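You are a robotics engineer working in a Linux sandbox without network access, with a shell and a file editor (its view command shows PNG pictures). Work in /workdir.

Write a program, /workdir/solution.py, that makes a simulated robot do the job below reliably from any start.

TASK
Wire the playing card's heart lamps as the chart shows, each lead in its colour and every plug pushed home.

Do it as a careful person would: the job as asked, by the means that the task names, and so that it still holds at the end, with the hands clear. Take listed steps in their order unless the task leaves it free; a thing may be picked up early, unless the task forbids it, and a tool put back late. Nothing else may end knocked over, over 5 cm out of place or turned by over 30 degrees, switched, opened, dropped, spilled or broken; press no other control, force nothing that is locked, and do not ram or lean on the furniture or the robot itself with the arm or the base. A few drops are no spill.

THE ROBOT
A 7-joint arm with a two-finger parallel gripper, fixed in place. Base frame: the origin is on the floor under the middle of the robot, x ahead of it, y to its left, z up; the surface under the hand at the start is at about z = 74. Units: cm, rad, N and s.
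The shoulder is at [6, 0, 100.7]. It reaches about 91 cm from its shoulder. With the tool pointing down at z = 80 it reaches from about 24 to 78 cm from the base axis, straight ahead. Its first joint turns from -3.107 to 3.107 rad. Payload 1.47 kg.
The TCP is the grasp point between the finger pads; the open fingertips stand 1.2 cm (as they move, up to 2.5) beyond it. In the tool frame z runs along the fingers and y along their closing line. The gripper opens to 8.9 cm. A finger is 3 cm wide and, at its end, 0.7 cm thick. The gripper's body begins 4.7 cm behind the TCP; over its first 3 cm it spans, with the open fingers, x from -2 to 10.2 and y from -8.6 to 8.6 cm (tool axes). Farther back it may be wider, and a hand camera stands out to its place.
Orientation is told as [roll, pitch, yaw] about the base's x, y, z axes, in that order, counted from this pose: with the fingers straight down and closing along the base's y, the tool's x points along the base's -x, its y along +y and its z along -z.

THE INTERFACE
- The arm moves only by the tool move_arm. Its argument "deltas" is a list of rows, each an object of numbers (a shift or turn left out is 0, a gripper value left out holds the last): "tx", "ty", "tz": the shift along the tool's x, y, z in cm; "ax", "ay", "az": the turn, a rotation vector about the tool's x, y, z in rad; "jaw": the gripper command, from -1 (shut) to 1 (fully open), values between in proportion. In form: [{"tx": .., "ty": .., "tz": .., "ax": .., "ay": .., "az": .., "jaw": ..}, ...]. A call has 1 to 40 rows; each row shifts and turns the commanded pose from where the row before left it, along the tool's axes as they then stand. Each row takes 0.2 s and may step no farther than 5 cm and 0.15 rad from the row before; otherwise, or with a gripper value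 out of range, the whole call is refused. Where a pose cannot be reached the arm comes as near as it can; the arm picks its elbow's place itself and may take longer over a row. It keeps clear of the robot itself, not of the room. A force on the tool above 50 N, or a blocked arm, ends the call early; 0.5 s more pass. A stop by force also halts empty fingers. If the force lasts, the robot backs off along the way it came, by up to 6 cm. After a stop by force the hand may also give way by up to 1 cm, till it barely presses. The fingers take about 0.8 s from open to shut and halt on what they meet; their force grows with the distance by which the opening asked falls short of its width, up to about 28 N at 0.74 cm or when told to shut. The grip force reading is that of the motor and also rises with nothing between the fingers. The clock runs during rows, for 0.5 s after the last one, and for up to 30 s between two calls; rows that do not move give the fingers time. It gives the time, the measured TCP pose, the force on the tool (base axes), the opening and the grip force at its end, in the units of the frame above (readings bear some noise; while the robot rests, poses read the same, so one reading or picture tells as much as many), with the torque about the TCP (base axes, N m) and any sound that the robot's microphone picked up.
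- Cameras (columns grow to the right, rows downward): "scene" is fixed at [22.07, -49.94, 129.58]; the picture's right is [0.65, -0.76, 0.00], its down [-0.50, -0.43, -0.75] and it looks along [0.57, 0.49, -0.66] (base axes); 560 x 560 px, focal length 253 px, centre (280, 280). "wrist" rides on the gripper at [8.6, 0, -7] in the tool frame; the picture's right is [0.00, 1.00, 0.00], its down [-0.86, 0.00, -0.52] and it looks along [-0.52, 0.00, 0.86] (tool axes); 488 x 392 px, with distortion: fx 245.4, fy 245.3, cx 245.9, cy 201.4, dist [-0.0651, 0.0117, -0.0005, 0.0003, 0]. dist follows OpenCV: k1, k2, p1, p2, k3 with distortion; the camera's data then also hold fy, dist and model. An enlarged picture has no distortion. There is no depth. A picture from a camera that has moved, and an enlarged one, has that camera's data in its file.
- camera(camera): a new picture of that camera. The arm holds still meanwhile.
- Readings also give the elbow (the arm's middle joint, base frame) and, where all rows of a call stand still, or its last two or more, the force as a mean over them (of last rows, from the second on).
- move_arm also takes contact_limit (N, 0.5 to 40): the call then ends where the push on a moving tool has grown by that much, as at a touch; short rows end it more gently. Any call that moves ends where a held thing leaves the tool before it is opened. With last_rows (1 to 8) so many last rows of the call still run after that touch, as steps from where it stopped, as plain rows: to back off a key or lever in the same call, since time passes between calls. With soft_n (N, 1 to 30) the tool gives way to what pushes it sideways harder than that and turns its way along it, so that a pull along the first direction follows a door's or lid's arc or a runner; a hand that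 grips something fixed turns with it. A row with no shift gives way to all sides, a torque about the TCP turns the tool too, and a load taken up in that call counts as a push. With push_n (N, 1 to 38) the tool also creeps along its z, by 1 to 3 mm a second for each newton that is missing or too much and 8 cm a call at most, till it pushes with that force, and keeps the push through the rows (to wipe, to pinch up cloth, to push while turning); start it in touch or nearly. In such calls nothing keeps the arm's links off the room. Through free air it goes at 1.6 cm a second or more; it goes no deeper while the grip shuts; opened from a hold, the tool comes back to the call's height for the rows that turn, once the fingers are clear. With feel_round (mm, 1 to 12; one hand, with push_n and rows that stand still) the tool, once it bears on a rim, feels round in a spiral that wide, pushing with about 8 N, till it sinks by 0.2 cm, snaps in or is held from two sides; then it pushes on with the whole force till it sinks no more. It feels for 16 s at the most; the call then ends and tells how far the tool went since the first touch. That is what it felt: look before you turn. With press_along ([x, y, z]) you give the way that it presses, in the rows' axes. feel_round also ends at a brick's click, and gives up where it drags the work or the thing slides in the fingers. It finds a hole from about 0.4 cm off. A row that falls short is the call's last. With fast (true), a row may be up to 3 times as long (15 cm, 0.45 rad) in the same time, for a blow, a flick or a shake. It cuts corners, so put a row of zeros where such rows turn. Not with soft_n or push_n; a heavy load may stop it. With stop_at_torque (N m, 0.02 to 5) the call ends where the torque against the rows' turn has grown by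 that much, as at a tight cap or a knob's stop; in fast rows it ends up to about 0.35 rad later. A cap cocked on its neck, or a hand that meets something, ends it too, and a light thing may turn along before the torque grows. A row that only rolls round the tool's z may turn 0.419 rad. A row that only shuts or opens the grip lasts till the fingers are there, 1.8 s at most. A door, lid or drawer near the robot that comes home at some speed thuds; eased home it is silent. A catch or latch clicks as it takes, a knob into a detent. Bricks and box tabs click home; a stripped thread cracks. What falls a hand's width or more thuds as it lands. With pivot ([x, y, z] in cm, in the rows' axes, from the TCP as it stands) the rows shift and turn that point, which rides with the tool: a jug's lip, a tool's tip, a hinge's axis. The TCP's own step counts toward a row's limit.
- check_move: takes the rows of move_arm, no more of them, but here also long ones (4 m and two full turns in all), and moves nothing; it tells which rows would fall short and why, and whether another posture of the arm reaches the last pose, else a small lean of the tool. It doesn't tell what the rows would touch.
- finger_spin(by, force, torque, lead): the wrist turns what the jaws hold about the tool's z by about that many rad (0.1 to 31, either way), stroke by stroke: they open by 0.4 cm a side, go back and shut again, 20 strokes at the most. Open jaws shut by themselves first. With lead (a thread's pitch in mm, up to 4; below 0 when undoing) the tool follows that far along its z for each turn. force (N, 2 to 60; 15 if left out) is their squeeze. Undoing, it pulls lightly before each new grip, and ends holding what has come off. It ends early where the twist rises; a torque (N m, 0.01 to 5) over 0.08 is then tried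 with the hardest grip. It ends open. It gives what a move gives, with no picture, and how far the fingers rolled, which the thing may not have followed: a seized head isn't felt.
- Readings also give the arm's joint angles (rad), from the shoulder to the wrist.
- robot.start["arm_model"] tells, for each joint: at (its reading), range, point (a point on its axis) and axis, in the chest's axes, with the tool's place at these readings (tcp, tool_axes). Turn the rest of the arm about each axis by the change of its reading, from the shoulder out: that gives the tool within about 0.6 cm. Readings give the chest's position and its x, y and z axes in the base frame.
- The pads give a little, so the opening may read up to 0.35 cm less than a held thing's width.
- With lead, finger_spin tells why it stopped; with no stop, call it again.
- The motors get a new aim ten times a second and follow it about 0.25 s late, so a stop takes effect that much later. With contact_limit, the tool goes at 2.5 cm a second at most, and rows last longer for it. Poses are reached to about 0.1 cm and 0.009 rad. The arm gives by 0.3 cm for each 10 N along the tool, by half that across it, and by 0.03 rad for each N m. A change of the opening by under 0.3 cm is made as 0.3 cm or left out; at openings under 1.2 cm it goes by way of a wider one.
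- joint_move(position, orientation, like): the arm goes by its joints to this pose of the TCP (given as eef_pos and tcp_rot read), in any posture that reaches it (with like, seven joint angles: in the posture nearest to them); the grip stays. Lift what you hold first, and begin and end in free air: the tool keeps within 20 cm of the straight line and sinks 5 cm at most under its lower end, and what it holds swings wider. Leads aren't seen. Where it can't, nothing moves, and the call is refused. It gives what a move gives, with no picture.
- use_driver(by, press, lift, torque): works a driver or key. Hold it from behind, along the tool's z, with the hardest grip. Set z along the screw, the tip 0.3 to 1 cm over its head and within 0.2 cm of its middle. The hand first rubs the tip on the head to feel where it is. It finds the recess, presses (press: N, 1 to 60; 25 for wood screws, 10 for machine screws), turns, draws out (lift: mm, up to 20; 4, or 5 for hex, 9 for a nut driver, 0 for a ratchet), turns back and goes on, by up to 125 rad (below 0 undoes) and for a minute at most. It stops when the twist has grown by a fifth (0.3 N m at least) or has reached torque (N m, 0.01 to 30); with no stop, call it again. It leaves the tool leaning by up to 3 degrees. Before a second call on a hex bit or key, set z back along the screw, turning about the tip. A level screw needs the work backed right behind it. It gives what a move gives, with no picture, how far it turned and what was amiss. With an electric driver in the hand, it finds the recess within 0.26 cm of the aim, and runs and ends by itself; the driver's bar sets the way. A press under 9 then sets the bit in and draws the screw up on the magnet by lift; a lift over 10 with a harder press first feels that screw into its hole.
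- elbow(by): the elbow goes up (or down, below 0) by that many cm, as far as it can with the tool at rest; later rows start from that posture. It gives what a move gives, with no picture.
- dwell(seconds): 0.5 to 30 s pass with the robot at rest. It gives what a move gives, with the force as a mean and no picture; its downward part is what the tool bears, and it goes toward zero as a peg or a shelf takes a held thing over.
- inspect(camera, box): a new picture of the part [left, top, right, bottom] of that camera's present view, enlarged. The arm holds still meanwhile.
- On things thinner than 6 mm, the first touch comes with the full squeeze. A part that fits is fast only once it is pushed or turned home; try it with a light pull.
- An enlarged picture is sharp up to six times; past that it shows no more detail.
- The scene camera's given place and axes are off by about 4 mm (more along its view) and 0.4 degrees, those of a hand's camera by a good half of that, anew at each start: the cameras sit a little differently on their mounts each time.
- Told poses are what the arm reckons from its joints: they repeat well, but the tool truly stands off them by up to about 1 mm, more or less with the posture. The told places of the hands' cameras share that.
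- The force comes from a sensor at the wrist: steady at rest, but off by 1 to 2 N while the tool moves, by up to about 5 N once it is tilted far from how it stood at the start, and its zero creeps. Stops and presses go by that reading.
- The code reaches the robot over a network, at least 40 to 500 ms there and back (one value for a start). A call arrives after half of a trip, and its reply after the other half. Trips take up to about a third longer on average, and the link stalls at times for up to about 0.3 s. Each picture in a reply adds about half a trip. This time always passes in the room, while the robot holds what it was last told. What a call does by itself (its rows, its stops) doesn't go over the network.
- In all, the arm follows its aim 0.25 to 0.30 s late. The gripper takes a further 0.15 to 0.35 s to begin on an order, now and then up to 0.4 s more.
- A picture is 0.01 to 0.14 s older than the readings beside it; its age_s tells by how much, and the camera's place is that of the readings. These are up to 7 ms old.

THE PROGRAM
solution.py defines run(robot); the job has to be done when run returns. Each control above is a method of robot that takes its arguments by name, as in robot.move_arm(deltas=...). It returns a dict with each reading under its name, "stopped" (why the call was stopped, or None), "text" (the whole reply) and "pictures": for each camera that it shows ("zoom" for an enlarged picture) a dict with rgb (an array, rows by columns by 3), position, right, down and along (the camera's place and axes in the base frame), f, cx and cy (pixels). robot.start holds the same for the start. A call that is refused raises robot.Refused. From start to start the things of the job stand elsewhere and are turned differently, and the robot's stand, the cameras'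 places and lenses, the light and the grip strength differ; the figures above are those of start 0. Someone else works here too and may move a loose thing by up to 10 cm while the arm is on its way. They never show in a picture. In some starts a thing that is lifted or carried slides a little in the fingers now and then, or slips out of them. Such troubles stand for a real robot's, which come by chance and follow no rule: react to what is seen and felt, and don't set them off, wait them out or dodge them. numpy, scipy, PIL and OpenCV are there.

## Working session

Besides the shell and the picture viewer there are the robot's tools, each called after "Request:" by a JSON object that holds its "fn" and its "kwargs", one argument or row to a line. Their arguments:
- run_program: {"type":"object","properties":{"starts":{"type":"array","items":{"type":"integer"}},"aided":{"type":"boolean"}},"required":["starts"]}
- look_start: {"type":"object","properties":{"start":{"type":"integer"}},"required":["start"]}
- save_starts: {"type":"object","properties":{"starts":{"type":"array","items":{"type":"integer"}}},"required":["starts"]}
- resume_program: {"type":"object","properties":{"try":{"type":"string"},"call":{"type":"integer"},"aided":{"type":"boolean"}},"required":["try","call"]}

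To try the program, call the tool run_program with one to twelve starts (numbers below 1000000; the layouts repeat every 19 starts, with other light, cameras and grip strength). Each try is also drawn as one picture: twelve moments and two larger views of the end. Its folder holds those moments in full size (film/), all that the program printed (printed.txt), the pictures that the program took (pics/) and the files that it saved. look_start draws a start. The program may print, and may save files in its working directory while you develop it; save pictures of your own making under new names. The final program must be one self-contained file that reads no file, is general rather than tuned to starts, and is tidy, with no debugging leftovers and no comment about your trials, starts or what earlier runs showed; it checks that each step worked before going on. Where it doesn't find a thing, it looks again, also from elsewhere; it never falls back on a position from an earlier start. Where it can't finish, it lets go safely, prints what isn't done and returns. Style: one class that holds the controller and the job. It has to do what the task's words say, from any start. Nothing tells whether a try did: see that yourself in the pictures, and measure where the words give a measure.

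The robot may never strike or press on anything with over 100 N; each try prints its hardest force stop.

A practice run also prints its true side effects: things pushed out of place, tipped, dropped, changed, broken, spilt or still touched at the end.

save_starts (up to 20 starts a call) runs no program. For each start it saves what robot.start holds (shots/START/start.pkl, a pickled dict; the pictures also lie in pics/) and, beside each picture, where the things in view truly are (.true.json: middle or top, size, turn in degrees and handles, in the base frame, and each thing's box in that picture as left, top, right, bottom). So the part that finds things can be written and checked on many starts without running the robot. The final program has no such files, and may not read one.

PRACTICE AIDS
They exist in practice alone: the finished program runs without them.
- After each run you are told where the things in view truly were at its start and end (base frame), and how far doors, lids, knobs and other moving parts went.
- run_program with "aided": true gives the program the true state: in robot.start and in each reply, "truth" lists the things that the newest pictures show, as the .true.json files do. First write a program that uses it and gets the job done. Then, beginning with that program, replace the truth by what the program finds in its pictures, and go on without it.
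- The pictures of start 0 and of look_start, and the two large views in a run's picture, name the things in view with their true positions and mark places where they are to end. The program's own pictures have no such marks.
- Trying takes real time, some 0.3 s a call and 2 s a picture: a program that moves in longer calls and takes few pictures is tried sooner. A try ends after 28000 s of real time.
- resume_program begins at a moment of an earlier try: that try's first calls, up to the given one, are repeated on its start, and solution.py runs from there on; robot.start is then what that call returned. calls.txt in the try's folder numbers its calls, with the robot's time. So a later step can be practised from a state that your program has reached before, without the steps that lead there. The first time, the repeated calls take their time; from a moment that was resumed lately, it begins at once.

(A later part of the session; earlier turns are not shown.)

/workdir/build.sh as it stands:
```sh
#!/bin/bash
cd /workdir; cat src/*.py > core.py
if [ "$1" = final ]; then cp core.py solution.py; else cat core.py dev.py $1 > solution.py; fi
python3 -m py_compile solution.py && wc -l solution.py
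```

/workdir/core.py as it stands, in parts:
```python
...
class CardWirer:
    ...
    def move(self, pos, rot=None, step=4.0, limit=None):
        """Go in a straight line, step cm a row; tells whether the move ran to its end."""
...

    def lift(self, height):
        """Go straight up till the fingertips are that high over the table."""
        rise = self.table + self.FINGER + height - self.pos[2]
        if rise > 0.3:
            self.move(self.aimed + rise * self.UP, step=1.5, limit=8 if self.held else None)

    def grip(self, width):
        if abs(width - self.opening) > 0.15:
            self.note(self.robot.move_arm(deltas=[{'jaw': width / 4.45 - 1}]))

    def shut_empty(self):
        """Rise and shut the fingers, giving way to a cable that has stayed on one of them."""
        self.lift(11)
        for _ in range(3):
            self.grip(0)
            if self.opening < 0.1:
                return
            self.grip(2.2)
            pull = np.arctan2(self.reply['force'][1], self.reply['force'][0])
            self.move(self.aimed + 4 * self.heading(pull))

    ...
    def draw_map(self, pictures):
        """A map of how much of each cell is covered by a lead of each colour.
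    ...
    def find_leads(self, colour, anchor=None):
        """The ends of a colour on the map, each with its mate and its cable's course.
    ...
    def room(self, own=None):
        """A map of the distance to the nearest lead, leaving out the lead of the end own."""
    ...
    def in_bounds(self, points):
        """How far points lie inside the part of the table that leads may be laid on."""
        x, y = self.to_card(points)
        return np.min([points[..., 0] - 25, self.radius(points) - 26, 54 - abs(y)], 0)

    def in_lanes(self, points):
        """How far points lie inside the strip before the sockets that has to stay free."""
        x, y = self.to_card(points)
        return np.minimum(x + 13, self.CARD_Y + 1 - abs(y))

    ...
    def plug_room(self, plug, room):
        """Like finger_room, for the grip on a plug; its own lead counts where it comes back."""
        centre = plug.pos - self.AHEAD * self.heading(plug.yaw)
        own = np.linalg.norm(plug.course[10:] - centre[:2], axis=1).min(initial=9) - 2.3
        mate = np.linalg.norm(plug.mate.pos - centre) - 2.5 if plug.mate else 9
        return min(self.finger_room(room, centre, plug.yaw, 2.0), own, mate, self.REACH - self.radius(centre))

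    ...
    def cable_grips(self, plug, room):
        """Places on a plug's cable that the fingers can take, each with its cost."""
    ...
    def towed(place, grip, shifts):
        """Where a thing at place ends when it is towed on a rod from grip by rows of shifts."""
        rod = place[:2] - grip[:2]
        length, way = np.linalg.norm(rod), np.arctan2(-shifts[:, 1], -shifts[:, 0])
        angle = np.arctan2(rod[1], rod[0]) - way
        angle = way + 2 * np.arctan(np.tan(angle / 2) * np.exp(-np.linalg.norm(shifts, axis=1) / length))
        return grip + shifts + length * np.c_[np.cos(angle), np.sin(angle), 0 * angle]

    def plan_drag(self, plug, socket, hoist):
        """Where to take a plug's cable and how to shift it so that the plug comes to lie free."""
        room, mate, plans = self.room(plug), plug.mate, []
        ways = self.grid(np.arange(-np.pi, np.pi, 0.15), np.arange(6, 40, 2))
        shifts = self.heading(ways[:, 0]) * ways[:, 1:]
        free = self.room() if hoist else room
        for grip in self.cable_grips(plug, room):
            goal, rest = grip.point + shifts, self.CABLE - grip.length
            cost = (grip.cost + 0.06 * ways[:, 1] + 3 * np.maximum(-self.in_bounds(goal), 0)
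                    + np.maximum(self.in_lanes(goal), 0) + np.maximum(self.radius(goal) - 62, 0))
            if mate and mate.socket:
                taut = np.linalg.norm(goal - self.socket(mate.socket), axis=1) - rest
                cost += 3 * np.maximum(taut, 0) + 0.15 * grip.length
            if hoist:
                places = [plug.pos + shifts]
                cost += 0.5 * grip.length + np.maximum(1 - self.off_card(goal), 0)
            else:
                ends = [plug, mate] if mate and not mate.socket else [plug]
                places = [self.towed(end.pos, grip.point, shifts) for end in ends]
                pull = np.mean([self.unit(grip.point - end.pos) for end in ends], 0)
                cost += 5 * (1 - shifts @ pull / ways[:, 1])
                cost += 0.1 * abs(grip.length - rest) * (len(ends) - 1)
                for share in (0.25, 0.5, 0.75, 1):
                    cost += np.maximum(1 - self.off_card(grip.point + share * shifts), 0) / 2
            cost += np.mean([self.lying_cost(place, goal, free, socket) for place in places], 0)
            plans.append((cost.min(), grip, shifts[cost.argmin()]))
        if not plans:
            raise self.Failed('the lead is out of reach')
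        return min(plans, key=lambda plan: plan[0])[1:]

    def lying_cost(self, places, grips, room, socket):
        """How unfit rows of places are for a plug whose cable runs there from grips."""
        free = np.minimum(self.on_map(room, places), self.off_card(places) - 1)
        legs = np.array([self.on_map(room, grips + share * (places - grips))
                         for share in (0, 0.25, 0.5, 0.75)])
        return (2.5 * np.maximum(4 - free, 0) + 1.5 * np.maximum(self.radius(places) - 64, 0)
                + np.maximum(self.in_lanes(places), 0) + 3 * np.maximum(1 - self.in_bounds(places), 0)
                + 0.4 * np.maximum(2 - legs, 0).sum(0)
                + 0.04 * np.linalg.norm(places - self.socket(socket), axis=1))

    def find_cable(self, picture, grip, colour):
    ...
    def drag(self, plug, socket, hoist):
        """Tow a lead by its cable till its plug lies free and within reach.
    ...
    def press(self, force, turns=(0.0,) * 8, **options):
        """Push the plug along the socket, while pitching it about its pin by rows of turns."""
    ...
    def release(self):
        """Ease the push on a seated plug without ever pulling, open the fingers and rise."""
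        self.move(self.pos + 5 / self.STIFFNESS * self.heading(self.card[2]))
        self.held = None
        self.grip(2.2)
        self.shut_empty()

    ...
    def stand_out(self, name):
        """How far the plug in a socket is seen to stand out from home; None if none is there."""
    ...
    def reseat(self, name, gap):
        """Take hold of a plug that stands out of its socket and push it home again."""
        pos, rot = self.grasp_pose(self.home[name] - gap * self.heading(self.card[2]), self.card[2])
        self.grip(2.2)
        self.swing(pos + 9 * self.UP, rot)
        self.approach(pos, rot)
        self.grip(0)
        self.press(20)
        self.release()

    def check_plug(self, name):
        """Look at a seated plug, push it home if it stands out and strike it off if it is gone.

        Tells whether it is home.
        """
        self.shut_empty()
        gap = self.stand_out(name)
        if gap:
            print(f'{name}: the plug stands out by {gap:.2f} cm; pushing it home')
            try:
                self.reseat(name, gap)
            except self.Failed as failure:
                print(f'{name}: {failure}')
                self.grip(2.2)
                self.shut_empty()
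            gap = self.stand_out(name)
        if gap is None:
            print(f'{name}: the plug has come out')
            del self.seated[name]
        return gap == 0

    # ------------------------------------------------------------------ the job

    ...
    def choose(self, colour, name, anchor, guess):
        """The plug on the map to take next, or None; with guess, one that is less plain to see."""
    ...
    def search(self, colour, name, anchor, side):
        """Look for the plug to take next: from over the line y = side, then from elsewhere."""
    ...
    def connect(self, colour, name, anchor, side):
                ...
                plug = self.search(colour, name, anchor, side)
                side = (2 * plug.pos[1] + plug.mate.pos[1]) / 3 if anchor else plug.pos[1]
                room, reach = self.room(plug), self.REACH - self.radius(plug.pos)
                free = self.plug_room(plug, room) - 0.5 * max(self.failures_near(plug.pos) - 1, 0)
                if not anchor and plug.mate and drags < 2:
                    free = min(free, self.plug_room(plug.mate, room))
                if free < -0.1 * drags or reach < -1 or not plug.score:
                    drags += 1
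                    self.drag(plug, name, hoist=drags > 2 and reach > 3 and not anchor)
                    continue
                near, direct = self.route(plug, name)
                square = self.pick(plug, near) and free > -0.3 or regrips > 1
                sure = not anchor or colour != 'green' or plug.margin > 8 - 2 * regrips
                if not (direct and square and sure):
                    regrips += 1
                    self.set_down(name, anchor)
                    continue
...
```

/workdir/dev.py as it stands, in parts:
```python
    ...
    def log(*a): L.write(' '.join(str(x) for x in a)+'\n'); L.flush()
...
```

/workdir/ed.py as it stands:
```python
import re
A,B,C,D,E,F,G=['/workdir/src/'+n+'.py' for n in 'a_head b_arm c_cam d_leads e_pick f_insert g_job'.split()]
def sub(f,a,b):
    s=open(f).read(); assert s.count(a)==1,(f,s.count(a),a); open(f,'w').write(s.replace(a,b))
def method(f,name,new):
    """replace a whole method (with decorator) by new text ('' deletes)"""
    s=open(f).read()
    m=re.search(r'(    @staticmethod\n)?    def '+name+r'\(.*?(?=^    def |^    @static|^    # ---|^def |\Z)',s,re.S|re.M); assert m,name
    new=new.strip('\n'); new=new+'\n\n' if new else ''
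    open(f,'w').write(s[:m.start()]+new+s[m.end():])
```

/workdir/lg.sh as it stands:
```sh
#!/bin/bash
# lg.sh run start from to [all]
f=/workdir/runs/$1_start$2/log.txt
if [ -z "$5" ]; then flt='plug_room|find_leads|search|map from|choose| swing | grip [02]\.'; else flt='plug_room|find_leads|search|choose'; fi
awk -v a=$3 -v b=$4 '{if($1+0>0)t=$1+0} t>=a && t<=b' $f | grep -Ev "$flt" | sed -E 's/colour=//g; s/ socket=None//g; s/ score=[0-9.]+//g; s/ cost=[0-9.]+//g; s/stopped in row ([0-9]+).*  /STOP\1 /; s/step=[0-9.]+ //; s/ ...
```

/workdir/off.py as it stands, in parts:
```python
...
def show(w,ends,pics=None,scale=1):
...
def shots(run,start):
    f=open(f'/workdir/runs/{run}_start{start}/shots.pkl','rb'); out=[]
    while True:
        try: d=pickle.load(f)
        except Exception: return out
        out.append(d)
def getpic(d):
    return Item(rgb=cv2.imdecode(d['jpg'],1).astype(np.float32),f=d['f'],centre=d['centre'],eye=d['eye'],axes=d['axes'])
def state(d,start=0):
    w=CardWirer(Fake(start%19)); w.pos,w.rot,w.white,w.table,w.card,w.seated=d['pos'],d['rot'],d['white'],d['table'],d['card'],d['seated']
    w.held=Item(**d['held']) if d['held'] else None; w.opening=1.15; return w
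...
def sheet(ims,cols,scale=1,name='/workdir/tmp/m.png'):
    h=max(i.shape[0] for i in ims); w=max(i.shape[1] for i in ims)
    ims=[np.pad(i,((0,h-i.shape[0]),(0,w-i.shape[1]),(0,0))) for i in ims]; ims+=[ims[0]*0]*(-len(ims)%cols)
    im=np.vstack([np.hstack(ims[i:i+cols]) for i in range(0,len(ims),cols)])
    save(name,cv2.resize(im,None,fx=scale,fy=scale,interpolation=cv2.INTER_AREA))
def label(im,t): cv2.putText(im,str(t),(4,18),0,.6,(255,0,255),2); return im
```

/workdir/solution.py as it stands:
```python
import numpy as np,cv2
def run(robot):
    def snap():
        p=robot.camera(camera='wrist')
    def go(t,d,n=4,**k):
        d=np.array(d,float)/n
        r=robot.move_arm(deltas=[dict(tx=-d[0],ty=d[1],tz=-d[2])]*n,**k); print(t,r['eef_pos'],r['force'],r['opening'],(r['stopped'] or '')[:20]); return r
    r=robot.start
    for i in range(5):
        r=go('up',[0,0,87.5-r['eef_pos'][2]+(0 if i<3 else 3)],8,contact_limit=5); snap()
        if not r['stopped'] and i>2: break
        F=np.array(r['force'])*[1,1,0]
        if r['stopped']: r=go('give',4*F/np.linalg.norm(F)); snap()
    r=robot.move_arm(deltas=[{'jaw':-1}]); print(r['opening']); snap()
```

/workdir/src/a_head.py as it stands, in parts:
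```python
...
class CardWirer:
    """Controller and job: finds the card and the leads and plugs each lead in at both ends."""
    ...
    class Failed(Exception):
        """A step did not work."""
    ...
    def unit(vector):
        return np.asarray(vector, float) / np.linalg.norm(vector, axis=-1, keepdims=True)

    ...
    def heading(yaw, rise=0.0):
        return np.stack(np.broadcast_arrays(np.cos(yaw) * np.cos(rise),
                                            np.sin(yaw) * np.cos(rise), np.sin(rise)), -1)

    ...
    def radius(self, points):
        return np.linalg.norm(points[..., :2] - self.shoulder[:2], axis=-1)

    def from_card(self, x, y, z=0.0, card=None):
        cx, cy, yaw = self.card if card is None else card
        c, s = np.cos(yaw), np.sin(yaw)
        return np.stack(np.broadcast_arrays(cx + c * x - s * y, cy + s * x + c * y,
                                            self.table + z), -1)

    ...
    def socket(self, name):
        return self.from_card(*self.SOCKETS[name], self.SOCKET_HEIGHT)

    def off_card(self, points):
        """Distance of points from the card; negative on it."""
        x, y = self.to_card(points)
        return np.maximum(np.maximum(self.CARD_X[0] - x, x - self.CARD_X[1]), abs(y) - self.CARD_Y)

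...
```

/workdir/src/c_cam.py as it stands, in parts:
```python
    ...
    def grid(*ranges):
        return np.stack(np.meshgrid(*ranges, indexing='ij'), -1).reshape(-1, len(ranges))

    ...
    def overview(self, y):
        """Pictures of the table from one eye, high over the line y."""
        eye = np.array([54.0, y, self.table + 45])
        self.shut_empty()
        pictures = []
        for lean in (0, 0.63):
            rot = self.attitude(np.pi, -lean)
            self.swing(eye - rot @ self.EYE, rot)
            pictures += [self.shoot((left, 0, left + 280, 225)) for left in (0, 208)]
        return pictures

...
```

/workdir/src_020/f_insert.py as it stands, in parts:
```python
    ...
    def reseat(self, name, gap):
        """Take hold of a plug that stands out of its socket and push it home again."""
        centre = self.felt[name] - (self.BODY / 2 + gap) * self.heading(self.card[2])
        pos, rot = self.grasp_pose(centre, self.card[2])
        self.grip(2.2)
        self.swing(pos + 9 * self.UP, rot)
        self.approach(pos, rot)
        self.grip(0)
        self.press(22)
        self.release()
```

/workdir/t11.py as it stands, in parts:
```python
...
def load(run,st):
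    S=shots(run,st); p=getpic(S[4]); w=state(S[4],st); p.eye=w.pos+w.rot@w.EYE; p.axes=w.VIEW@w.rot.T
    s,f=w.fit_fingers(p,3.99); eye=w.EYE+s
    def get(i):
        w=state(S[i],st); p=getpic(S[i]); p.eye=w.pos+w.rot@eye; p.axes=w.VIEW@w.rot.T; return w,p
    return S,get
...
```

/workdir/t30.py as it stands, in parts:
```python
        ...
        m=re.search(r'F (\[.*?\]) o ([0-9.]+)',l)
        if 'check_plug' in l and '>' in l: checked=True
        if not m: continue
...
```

View /workdir/tmp/m.png

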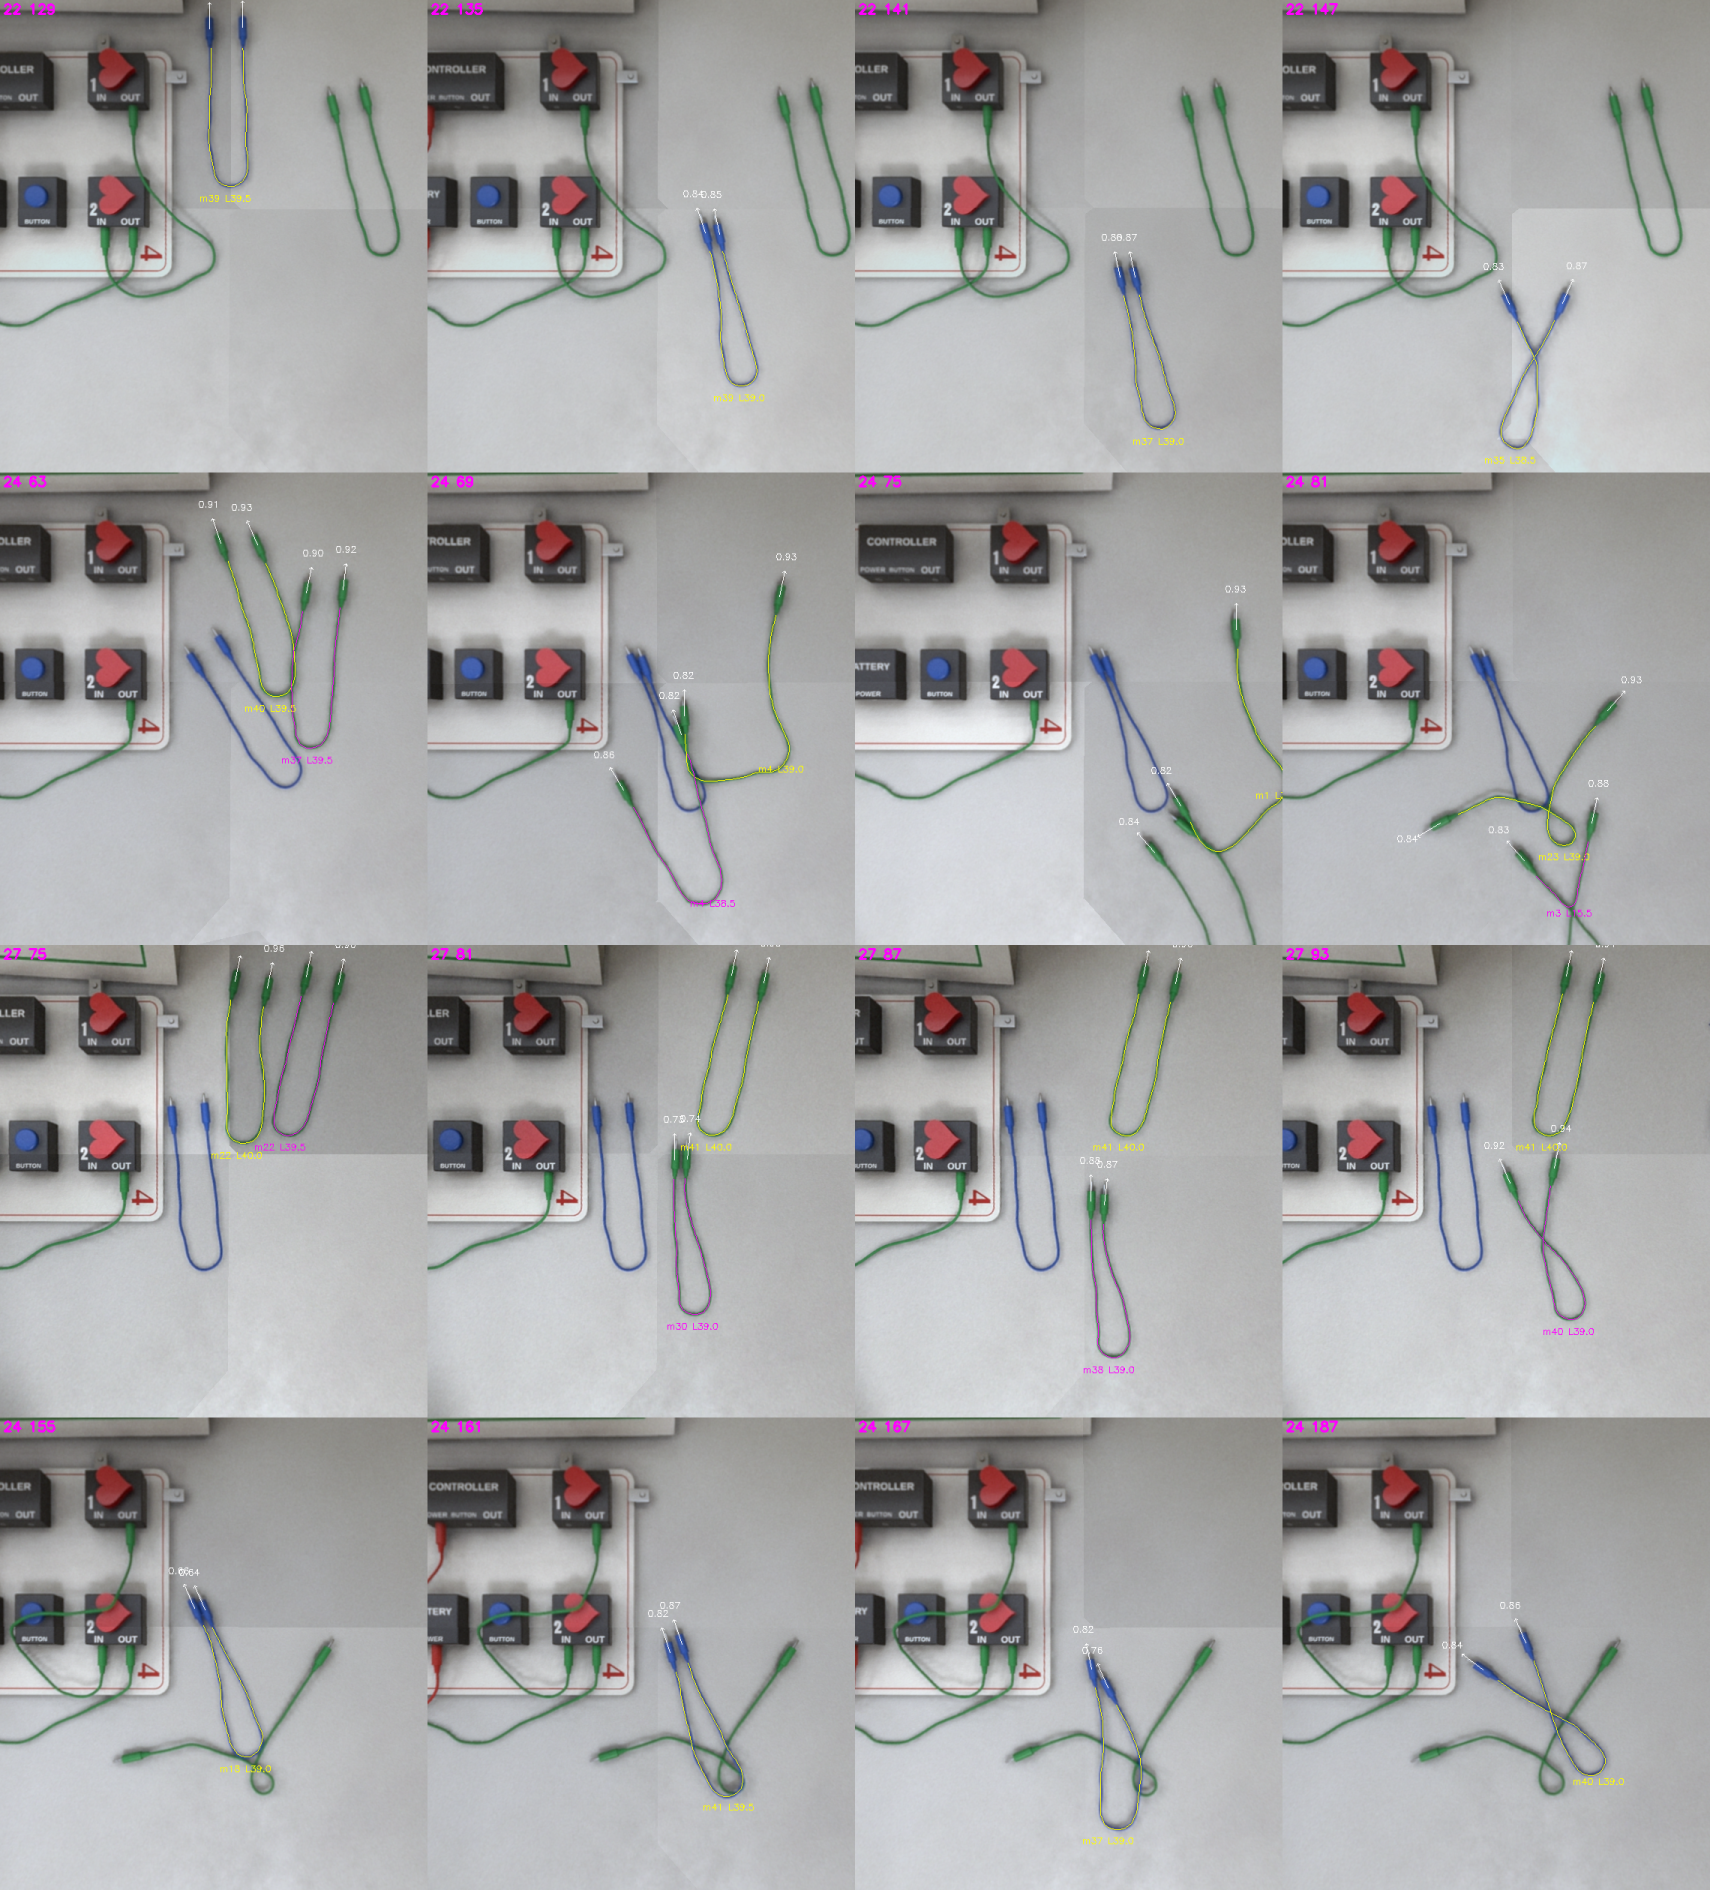

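```bash
cd /workdir; cat > e42.py <<'E'
from ed import *
method(B,'lift','''    def lift(self, height):
        """Go straight up till the fingertips are that high over the table.

        An empty hand that is held back gives way, so that a loop of cable slides off its finger.
        """
        for _ in range(5):
            rise = self.table + self.FINGER + height - self.pos[2]
            if rise < 0.3 or self.move(self.aimed + rise * self.UP, step=1.5, limit=5) or self.held:
                return
            if np.linalg.norm(self.reply['force']) > 2.5:
                self.give_way()

    def give_way(self):
        """Follow the level pull of a cable; a faint pull is taken to come from the card."""
        pull = self.reply['force'] + 1.5 * self.unit(self.from_card(8, 0, self.pos[2] - self.table) - self.pos)
        self.move(self.aimed + 4 * self.unit(pull * [1, 1, 0]), step=1.0, limit=5)
''')
sub(B,"step=1.5, limit=5) or self.held:","step=1.5, limit=limit) or self.held:")
sub(B,"""        for _ in range(5):
            rise""","""        limit = 8 if self.held else 5
        for _ in range(5):
            rise""")
method(B,'shut_empty','''    def shut_empty(self):
        """Rise and shut the fingers, shedding a cable that has stayed between them."""
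        for height in (11, 11, 14, 17):
            self.lift(height)
            self.grip(0)
            if self.opening < 0.1:
                return
            self.grip(3.0)
            self.give_way()
''')
method(F,'check_plug','''    def check_plug(self, name):
        """Look at a seated plug and push it home if it stands out; tells whether it is home.

        A plug that is gone, or hangs half out of its socket, is struck off the seated ones.
        """
        self.shut_empty()
        gap = self.stand_out(name)
        for _ in range(2):
            if gap:
                print(f'{name}: the plug stands out by {gap:.2f} cm; pushing it home')
                try:
                    self.reseat(name, gap)
                except self.Failed as failure:
                    print(f'{name}: {failure}')
                    self.grip(2.2)
                    self.shut_empty()
                gap = self.stand_out(name)
        if gap is None or gap > 0.4:
            print(f'{name}: the plug has come out')
            del self.seated[name]
        return gap == 0
''')
sub(F,"""        self.press(20)
        self.release()""","""        self.press(22)
        self.release()""")
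sub(E,"""                cost += 0.5 * grip.length + np.maximum(1 - self.off_card(goal), 0)
""","""                cost += 0.5 * grip.length + np.maximum(1 - self.off_card(goal), 0) + 0.7 * crossing
""")
sub(E,"""        free = self.room() if hoist else room
""","""        free, left = self.room() if hoist else room, self.heading(plug.yaw + np.pi / 2)
        crossing = np.maximum(shifts @ left * np.sign((mate.pos - plug.pos) @ left), 0) if mate else 0
""")
sub(G,"self.drag(plug, name, hoist=drags > 2 and reach > 3 and not anchor)","""crowded = plug.mate and np.linalg.norm(plug.mate.pos - plug.pos) < 3
                    self.drag(plug, name, hoist=(crowded or drags > 2) and reach > 3 and not anchor)""")
E
python3 e42.py; cat > t31.py <<'E'
from off import *
ims=[]
for s,col,n,name in ((22,'blue',135,'button'),(22,'blue',141,'button'),(27,'green',81,'2 IN'),(27,'green',87,'2 IN'),(24,'blue',155,'button'),(24,'blue',161,'button'),(24,'blue',167,'button'),(24,'green',75,'2 IN')):
    S=shots('021',s); w=state(S[n],s); P=[getpic(d) for d in S[n:n+4]]; w.draw_map(P); w.tried=[]
    p=w.choose(col,name,None,False); g,sh=w.plan_drag(p,name,True)
    im=show(w,[p],P); H,W=im.shape[:2]; m=w.map
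    px=lambda q:(int(W-1-(q[1]-m.corner[1])/w.CELL),int(H-1-(q[0]-m.corner[0])/w.CELL))
    cv2.arrowedLine(im,px(g.point),px(g.point+sh),(255,0,0),2); cv2.circle(im,px(p.pos+sh),6,(255,0,0),1)
    print(s,n,np.linalg.norm(p.mate.pos-p.pos).round(1),g.length,g.cost.round(1),sh.round(1))
    ims.append(label(np.ascontiguousarray(im[210:740,230:700]),f'{s} {n}'))
sheet(ims,4,0.8)
E
python3 t31.py
```

```text
22 135 1.9 10.5 0.0 [3.7 4.7 0. ]
22 141 2.0 7.5 0.0 [-3.1  5.2  0. ]
27 81 1.7 9.5 0.0 [-14.9  13.4   0. ]
27 87 1.9 10.5 0.0 [-10.2  12.4   0. ]
24 155 1.4 9.5 0.0 [-21.7  14.3   0. ]
24 161 1.9 5.5 0.0 [-12.7  15.5   0. ]
24 167 3.3 2.5 2.6 [7.9 1.3 0. ]
24 75 24.6 9.5 0.0 [ 0.9 14.   0. ]
```

View /workdir/tmp/m.png

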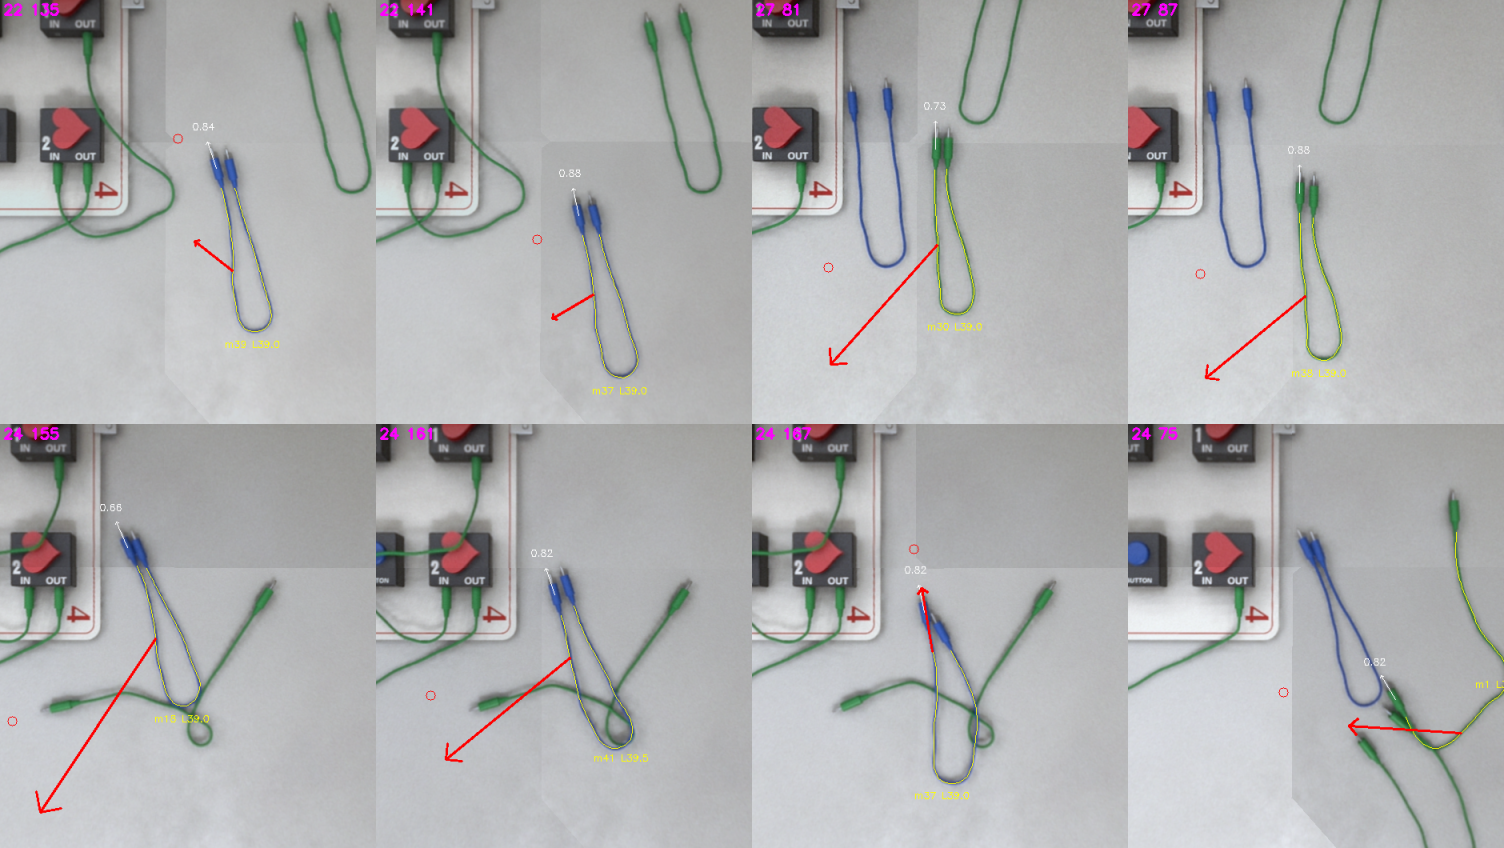

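```bash
cd /workdir; cat > e43.py <<'E'
from ed import *
method(E,'plan_drag','''    def plan_drag(self, plug, socket, hoist):
        """Where to take a plug's cable and how to shift it so that the plug comes to lie free.

        The other plug of a loose lead is towed along, unless the two have to be parted.
        """
        room, mate, plans = self.room(plug), plug.mate, []
        ways = self.grid(np.arange(-np.pi, np.pi, 0.15), np.arange(6, 40, 2))
        shifts = self.heading(ways[:, 0]) * ways[:, 1:]
        loose = mate and not mate.socket
        part = loose and (hoist or np.linalg.norm(mate.pos - plug.pos) < 3
                          and self.radius(mate.pos) < self.REACH - 3)
        ends = [plug, mate] if loose and not part else [plug]
        free, left = self.room() if part else room, self.heading(plug.yaw + np.pi / 2)
        for grip in self.cable_grips(plug, room):
            goal, rest = grip.point + shifts, self.CABLE - grip.length
            cost = (grip.cost + 0.06 * ways[:, 1] + 3 * np.maximum(-self.in_bounds(goal), 0)
                    + np.maximum(self.in_lanes(goal), 0) + np.maximum(self.radius(goal) - 62, 0))
            if part:
                crossing = shifts @ left * np.sign((mate.pos - plug.pos) @ left)
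                cost += 0.5 * grip.length + 0.7 * np.maximum(crossing, 0)
            elif loose:
                cost += 0.1 * abs(grip.length - rest)
            elif mate:
                taut = np.linalg.norm(goal - self.socket(mate.socket), axis=1) - rest
                cost += 3 * np.maximum(taut, 0) + 0.15 * grip.length
            if hoist:
                places = [plug.pos + shifts]
                cost += np.maximum(1 - self.off_card(goal), 0)
            else:
                places = [self.towed(end.pos, grip.point, shifts) for end in ends]
                pull = np.mean([self.unit(grip.point - end.pos) for end in ends], 0)
                cost += (2 if part else 5) * (1 - shifts @ pull / ways[:, 1])
                for share in (0.25, 0.5, 0.75, 1):
                    cost += np.maximum(1 - self.off_card(grip.point + share * shifts), 0) / 2
            cost += np.mean([self.lying_cost(place, goal, free, socket) for place in places], 0)
            plans.append((cost.min(), grip, shifts[cost.argmin()]))
        if not plans:
            raise self.Failed('the lead is out of reach')
        return min(plans, key=lambda plan: plan[0])[1:]
''')
sub(G,"""crowded = plug.mate and np.linalg.norm(plug.mate.pos - plug.pos) < 3
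                    self.drag(plug, name, hoist=(crowded or drags > 2) and reach > 3 and not anchor)""","self.drag(plug, name, hoist=drags > 2 and reach > 3 and not anchor)")
E
python3 e43.py; sed -i 's/w.plan_drag(p,name,True)/w.plan_drag(p,name,False)/; s/cv2.circle(im,px(p.pos+sh)/cv2.circle(im,px(w.towed(p.pos,g.point,sh[None])[0])/' t31.py; python3 t31.py
```

```text
22 135 1.9 10.5 0.0 [-16.3   7.6   0. ]
22 141 2.0 7.5 0.0 [-13.4   8.8   0. ]
27 81 1.7 9.5 0.0 [-18.2   8.4   0. ]
27 87 1.9 10.5 0.0 [-11.9  10.7   0. ]
24 155 1.4 9.5 0.0 [-24.  -0.   0.]
24 161 1.9 5.5 0.0 [-17.8   2.4   0. ]
24 167 3.3 12.5 0.0 [-13.4   3.9   0. ]
24 75 24.6 23.5 0.0 [-20.   13.2   0. ]
```

View /workdir/tmp/m.png

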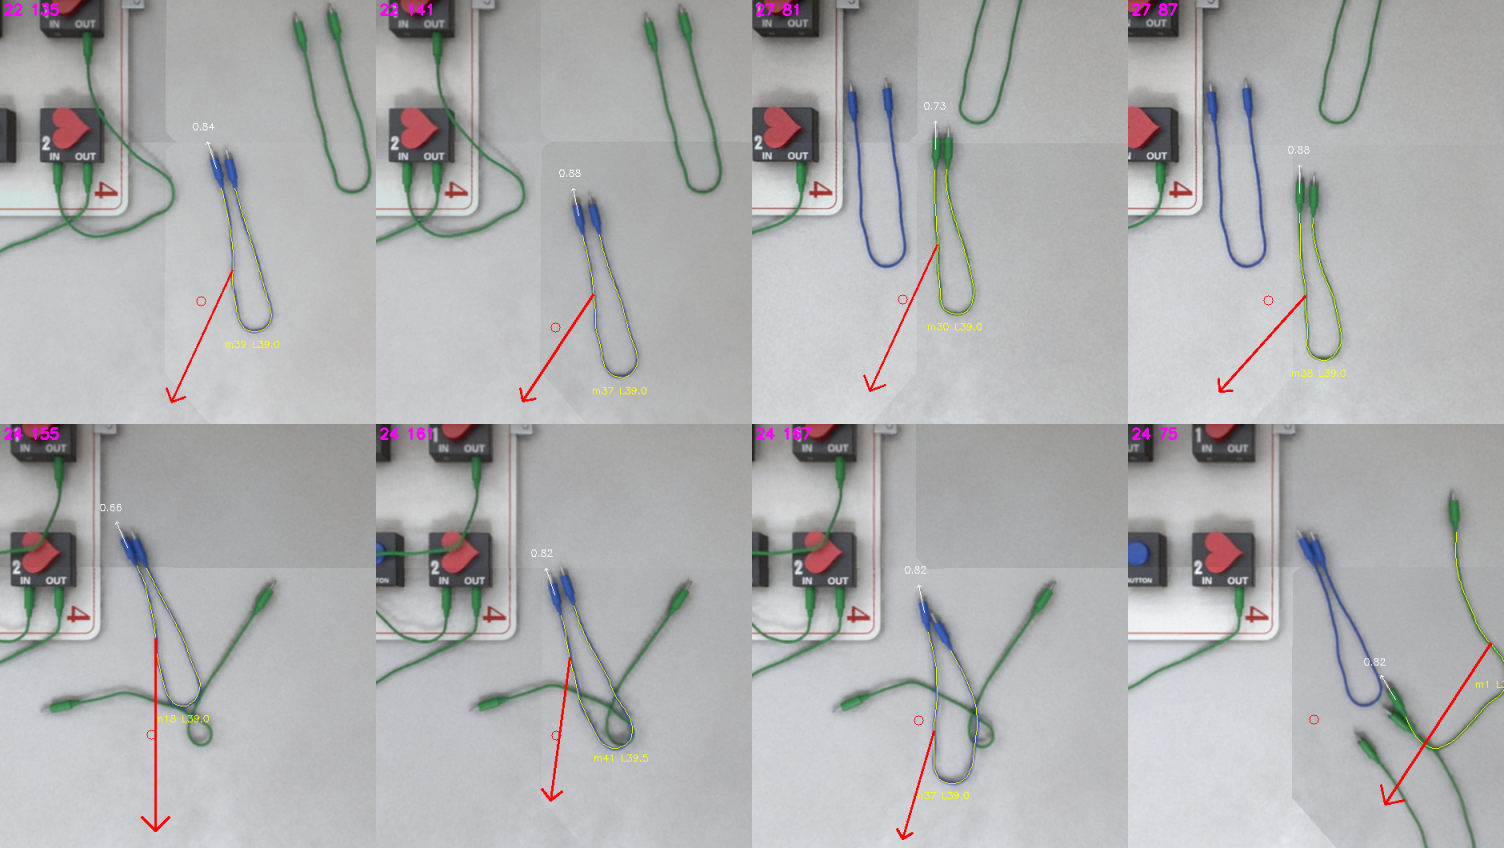

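```bash
cd /workdir; cat > rs.py <<'E'
"""rs.py run start pic body.py : builds solution.py that resumes with the state saved at that pic; body defines main(w)"""
from off import *
import re,base64,subprocess
run,start,n,body=sys.argv[1:5]; d=shots(run,start)[int(n)]
st=pickle.load(open(f'/workdir/shots/{int(start)%19}/start.pkl','rb')) if not glob.glob(f'shots/{start}/start.pkl') else pickle.load(open(f'shots/{start}/start.pkl','rb'))
felt={};name=None
for l in open(f'runs/{run}_start{start}/log.txt'):
    m=re.search(r'>find_socket (.*)$',l)
    if m: name=m.group(1)
    m=re.search(r'find_socket -> (\[.*\])',l)
    if m: felt[name]=eval(m.group(1))
S=dict(start={k:st[k] for k in('arm_model','chest position')},card=list(map(float,d['card'])),table=float(d['table']),white=d['white'].tolist(),seated=d['seated'],felt=felt,eye=(d['rot'].T@(d['eye']-d['pos'])).tolist())
open('xr.py','w').write(f'''
RS={S!r}
def DEV_MAIN(robot):
    s=dict(robot.start); s.update(RS['start']); type(robot).start=s
    w=CardWirer(robot); w.card=np.array(RS['card']); w.table=RS['table']; w.white=np.array(RS['white']); w.seated=dict(RS['seated']); w.eye=np.array(RS['eye'])
    w.felt={{k:np.array(v) for k,v in RS['felt'].items() if k in w.seated}}; w.home={{k:v-1.1*w.heading(w.card[2]) for k,v in w.felt.items()}}
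    main(w)
'''+open(body).read())
subprocess.run(['./build.sh','xr.py'])
E
cat > b1.py <<'E'
def main(w):
    plug=w.search('blue','button',None,-36)
    plan=w.plan_drag
    def forced(plug,socket,hoist):
        g,sh=plan(plug,socket,hoist)
        left=w.heading(plug.yaw+np.pi/2); left=-left*np.sign((plug.mate.pos-plug.pos)@left)
        return g,SHIFT[0]*w.heading(plug.yaw)+SHIFT[1]*left
    if SHIFT: w.plan_drag=forced
    w.drag(plug,'button',False)
    w.search('blue','button',None,-36)
SHIFT=(-2,7)
E
W=150 ./lg.sh 021 22 884 897 all | tail -8; python3 rs.py 021 22 135 b1.py
```

```text
886 grip 2.20 -> None @ [38.21,-41.74,76.58] F [-0.4,0.3,-0.1] o 2.16 j [-0.07,-1.06] #432
889 move [38.21,-41.74,87.5] limit=None -> True @ [38.15,-41.7,87.4] F [-0.1,0.7,-0.1] o 2.16 j [-0.09,-1.04] #433
890 grip 0 -> None @ [38.19,-41.74,87.46] F [-0.2,0.7,-0.2] o 0.0 j [-0.09,-1.04] #434
892 swing [45.43,-32.88,111.97] <rot 3.14 -0.00> -> None @ [45.48,-32.87,112.03] F [-0.3,0.5,-0.2] o 0.0 j [-0.04,-0.7] #435
896 swing [51.19,-32.88,108.26] <rot 3.14 -0.63> -> None @ [51.2,-32.96,108.26] F [-0.3,0.3,0.0] o 0.0 j [-0.05,-1.06] #438
 map from pics [135,136,137,138]
896 >drag {blue pos=[55.9,-38.92,74.36] yaw=0.31 mate=[55.7,-40.82,74.36] margin=38.87} button
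896 plan_drag {blue pos=[55.9,-38.92,74.36] yaw=0.31 mate=[55.7,-40.82,74.36] margin=38.87} button False -> ({point=[39.47,-45.36,73.96] yaw=-2.86 lea
1453 solution.py
```

Request:
{"fn": "save_starts", "kwargs": {
  "starts": [22]
}}

```text
shots/22: start.pkl, pics/000_scene.true.json, pics/000_wrist.true.json
```

```bash
cd /workdir; python3 rs.py 021 22 135 b1.py
```

```text
1453 solution.py
```

Request:
{"fn": "resume_program", "kwargs": {
  "try": "021_start22",
  "call": 434
}}

```text
start 22: the program ran to its end; ended at 939 s after 27 calls; force stops 0; side effects: none; picture: runs/025_start22/film.png
truly, at the start (base frame, cm): red lead middle [66.8, 24.6, 74.2]; blue lead middle [70.8, -35.4, 74.2]; blue plug middle [82.9, -32.9, 74.6], turned -89.0 degrees; green lead middle [52.3, -37.1, 74.2]; green plug middle [63.6, -41.8, 74.6], turned -123.0 degrees; green plug middle [61.2, -45.5, 74.6], turned -123.0 degrees; green lead middle [61.5, -54.5, 74.2]; green plug middle [72.7, -49.3, 74.6], turned -75.0 degrees; green plug middle [73.8, -53.6, 74.6], turned -75.0 degrees; green lead middle [47.7, 19.7, 74.2]; green plug middle [59.3, 23.5, 74.6], turned -82.0 degrees; green plug middle [60.0, 19.2, 74.6], turned -82.0 degrees; green lead middle [55.5, 44.3, 74.2]; green plug middle [67.8, 43.5, 74.6], turned -104.0 degrees; green plug middle [66.7, 39.2, 74.6], turned -104.0 degrees
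truly, at the end (base frame, cm): red lead middle [55.8, 3.0, 76.5]; red plug middle [70.5, -3.4, 76.0], turned -90.0 degrees; red plug middle [55.0, -2.8, 76.0], turned -90.0 degrees; blue lead middle [41.4, -38.7, 74.2]; blue plug middle [51.8, -37.7, 74.6], turned -109.0 degrees; blue plug middle [54.8, -40.8, 74.6], turned -91.0 degrees; green lead middle [54.7, -26.7, 75.6]; green plug middle [55.2, -19.7, 76.0], turned -90.0 degrees; green plug middle [70.7, -23.3, 76.0], turned -90.0 degrees; green lead middle [61.5, -54.5, 74.2]; green plug middle [72.7, -49.3, 74.6], turned -75.0 degrees; green plug middle [73.8, -53.6, 74.6], turned -75.0 degrees; green lead middle [47.3, -7.0, 74.7]; green plug middle [55.2, 9.3, 76.0], turned -90.0 degrees; green plug middle [55.2, -23.3, 76.0], turned -90.0 degrees; green lead middle [54.7, 12.5, 75.6]
```

```bash
cd /workdir; sed -i 's/^SHIFT=.*/SHIFT=None/' b1.py; python3 rs.py 021 22 135 b1.py
```

```text
1453 solution.py
```

Request:
{"fn": "resume_program", "kwargs": {
  "try": "021_start22",
  "call": 434
}}

```text
start 22: the program ran to its end; ended at 942 s after 27 calls; force stops 0; side effects: none; picture: runs/026_start22/film.png
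truly, at the start (base frame, cm): red lead middle [66.8, 24.6, 74.2]; blue lead middle [70.8, -35.4, 74.2]; blue plug middle [82.9, -32.9, 74.6], turned -89.0 degrees; green lead middle [52.3, -37.1, 74.2]; green plug middle [63.6, -41.8, 74.6], turned -123.0 degrees; green plug middle [61.2, -45.5, 74.6], turned -123.0 degrees; green lead middle [61.5, -54.5, 74.2]; green plug middle [72.7, -49.3, 74.6], turned -75.0 degrees; green plug middle [73.8, -53.6, 74.6], turned -75.0 degrees; green lead middle [47.7, 19.7, 74.2]; green plug middle [59.3, 23.5, 74.6], turned -82.0 degrees; green plug middle [60.0, 19.2, 74.6], turned -82.0 degrees; green lead middle [55.5, 44.3, 74.2]; green plug middle [67.8, 43.5, 74.6], turned -104.0 degrees; green plug middle [66.7, 39.2, 74.6], turned -104.0 degrees
truly, at the end (base frame, cm): red lead middle [55.8, 3.0, 76.5]; red plug middle [70.5, -3.4, 76.0], turned -90.0 degrees; red plug middle [55.0, -2.8, 76.0], turned -90.0 degrees; blue lead middle [32.3, -36.3, 74.2]; blue plug middle [42.6, -34.5, 74.6], turned -107.0 degrees; blue plug middle [45.7, -40.0, 74.6], turned -99.0 degrees; green lead middle [54.7, -26.7, 75.6]; green plug middle [55.2, -19.7, 76.0], turned -90.0 degrees; green plug middle [70.7, -23.3, 76.0], turned -90.0 degrees; green lead middle [61.5, -54.5, 74.2]; green plug middle [72.7, -49.3, 74.6], turned -75.0 degrees; green plug middle [73.8, -53.6, 74.6], turned -75.0 degrees; green lead middle [47.3, -7.0, 74.7]; green plug middle [55.2, 9.3, 76.0], turned -90.0 degrees; green plug middle [55.2, -23.3, 76.0], turned -90.0 degrees; green lead middle [54.7, 12.5, 75.6]
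```

```bash
cd /workdir; sed -i 's/^SHIFT=.*/SHIFT=(-7,4)/' b1.py; python3 rs.py 021 22 135 b1.py
```

```text
1453 solution.py
```

Request:
{"fn": "resume_program", "kwargs": {
  "try": "021_start22",
  "call": 434
}}

```text
start 22: the program ran to its end; ended at 939 s after 27 calls; force stops 0; side effects: none; picture: runs/027_start22/film.png
truly, at the start (base frame, cm): red lead middle [66.8, 24.6, 74.2]; blue lead middle [70.8, -35.4, 74.2]; blue plug middle [82.9, -32.9, 74.6], turned -89.0 degrees; green lead middle [52.3, -37.1, 74.2]; green plug middle [63.6, -41.8, 74.6], turned -123.0 degrees; green plug middle [61.2, -45.5, 74.6], turned -123.0 degrees; green lead middle [61.5, -54.5, 74.2]; green plug middle [72.7, -49.3, 74.6], turned -75.0 degrees; green plug middle [73.8, -53.6, 74.6], turned -75.0 degrees; green lead middle [47.7, 19.7, 74.2]; green plug middle [59.3, 23.5, 74.6], turned -82.0 degrees; green plug middle [60.0, 19.2, 74.6], turned -82.0 degrees; green lead middle [55.5, 44.3, 74.2]; green plug middle [67.8, 43.5, 74.6], turned -104.0 degrees; green plug middle [66.7, 39.2, 74.6], turned -104.0 degrees
truly, at the end (base frame, cm): red lead middle [55.8, 3.0, 76.5]; red plug middle [70.5, -3.4, 76.0], turned -90.0 degrees; red plug middle [55.0, -2.8, 76.0], turned -90.0 degrees; blue lead middle [38.0, -42.1, 74.2]; blue plug middle [48.4, -39.8, 74.6], turned -95.0 degrees; blue plug middle [51.2, -41.4, 74.6], turned -81.0 degrees; green lead middle [54.7, -26.7, 75.6]; green plug middle [55.2, -19.7, 76.0], turned -90.0 degrees; green plug middle [70.7, -23.3, 76.0], turned -90.0 degrees; green lead middle [61.5, -54.5, 74.2]; green plug middle [72.7, -49.3, 74.6], turned -75.0 degrees; green plug middle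 [73.8, -53.6, 74.6], turned -75.0 degrees; green lead middle [47.3, -7.0, 74.7]; green plug middle [55.2, 9.3, 76.0], turned -90.0 degrees; green plug middle [55.2, -23.3, 76.0], turned -90.0 degrees; green lead middle [54.7, 12.5, 75.6]
```

```bash
cd /workdir; cat > t32.py <<'E'
from off import *
ims=[]
for r in sys.argv[3:]:
    S=shots(r,sys.argv[1]); w=state(S[-4],int(sys.argv[1])); P=[getpic(d) for d in S[-4:]]; w.draw_map(P)
    E=w.find_leads(sys.argv[2]); print(r,[round(w.plug_room(e,w.room(e)),2) for e in E])
    ims.append(label(np.ascontiguousarray(show(w,E,P)[250:780,230:700]),r))
sheet(ims,4,1)
E
python3 t32.py 22 blue 025 026 027
```

```text
025 [np.float64(0.97), np.float64(1.45)]
026 [np.float64(3.42), np.float64(2.71)]
027 [np.float64(0.3), np.float64(-0.1)]
```

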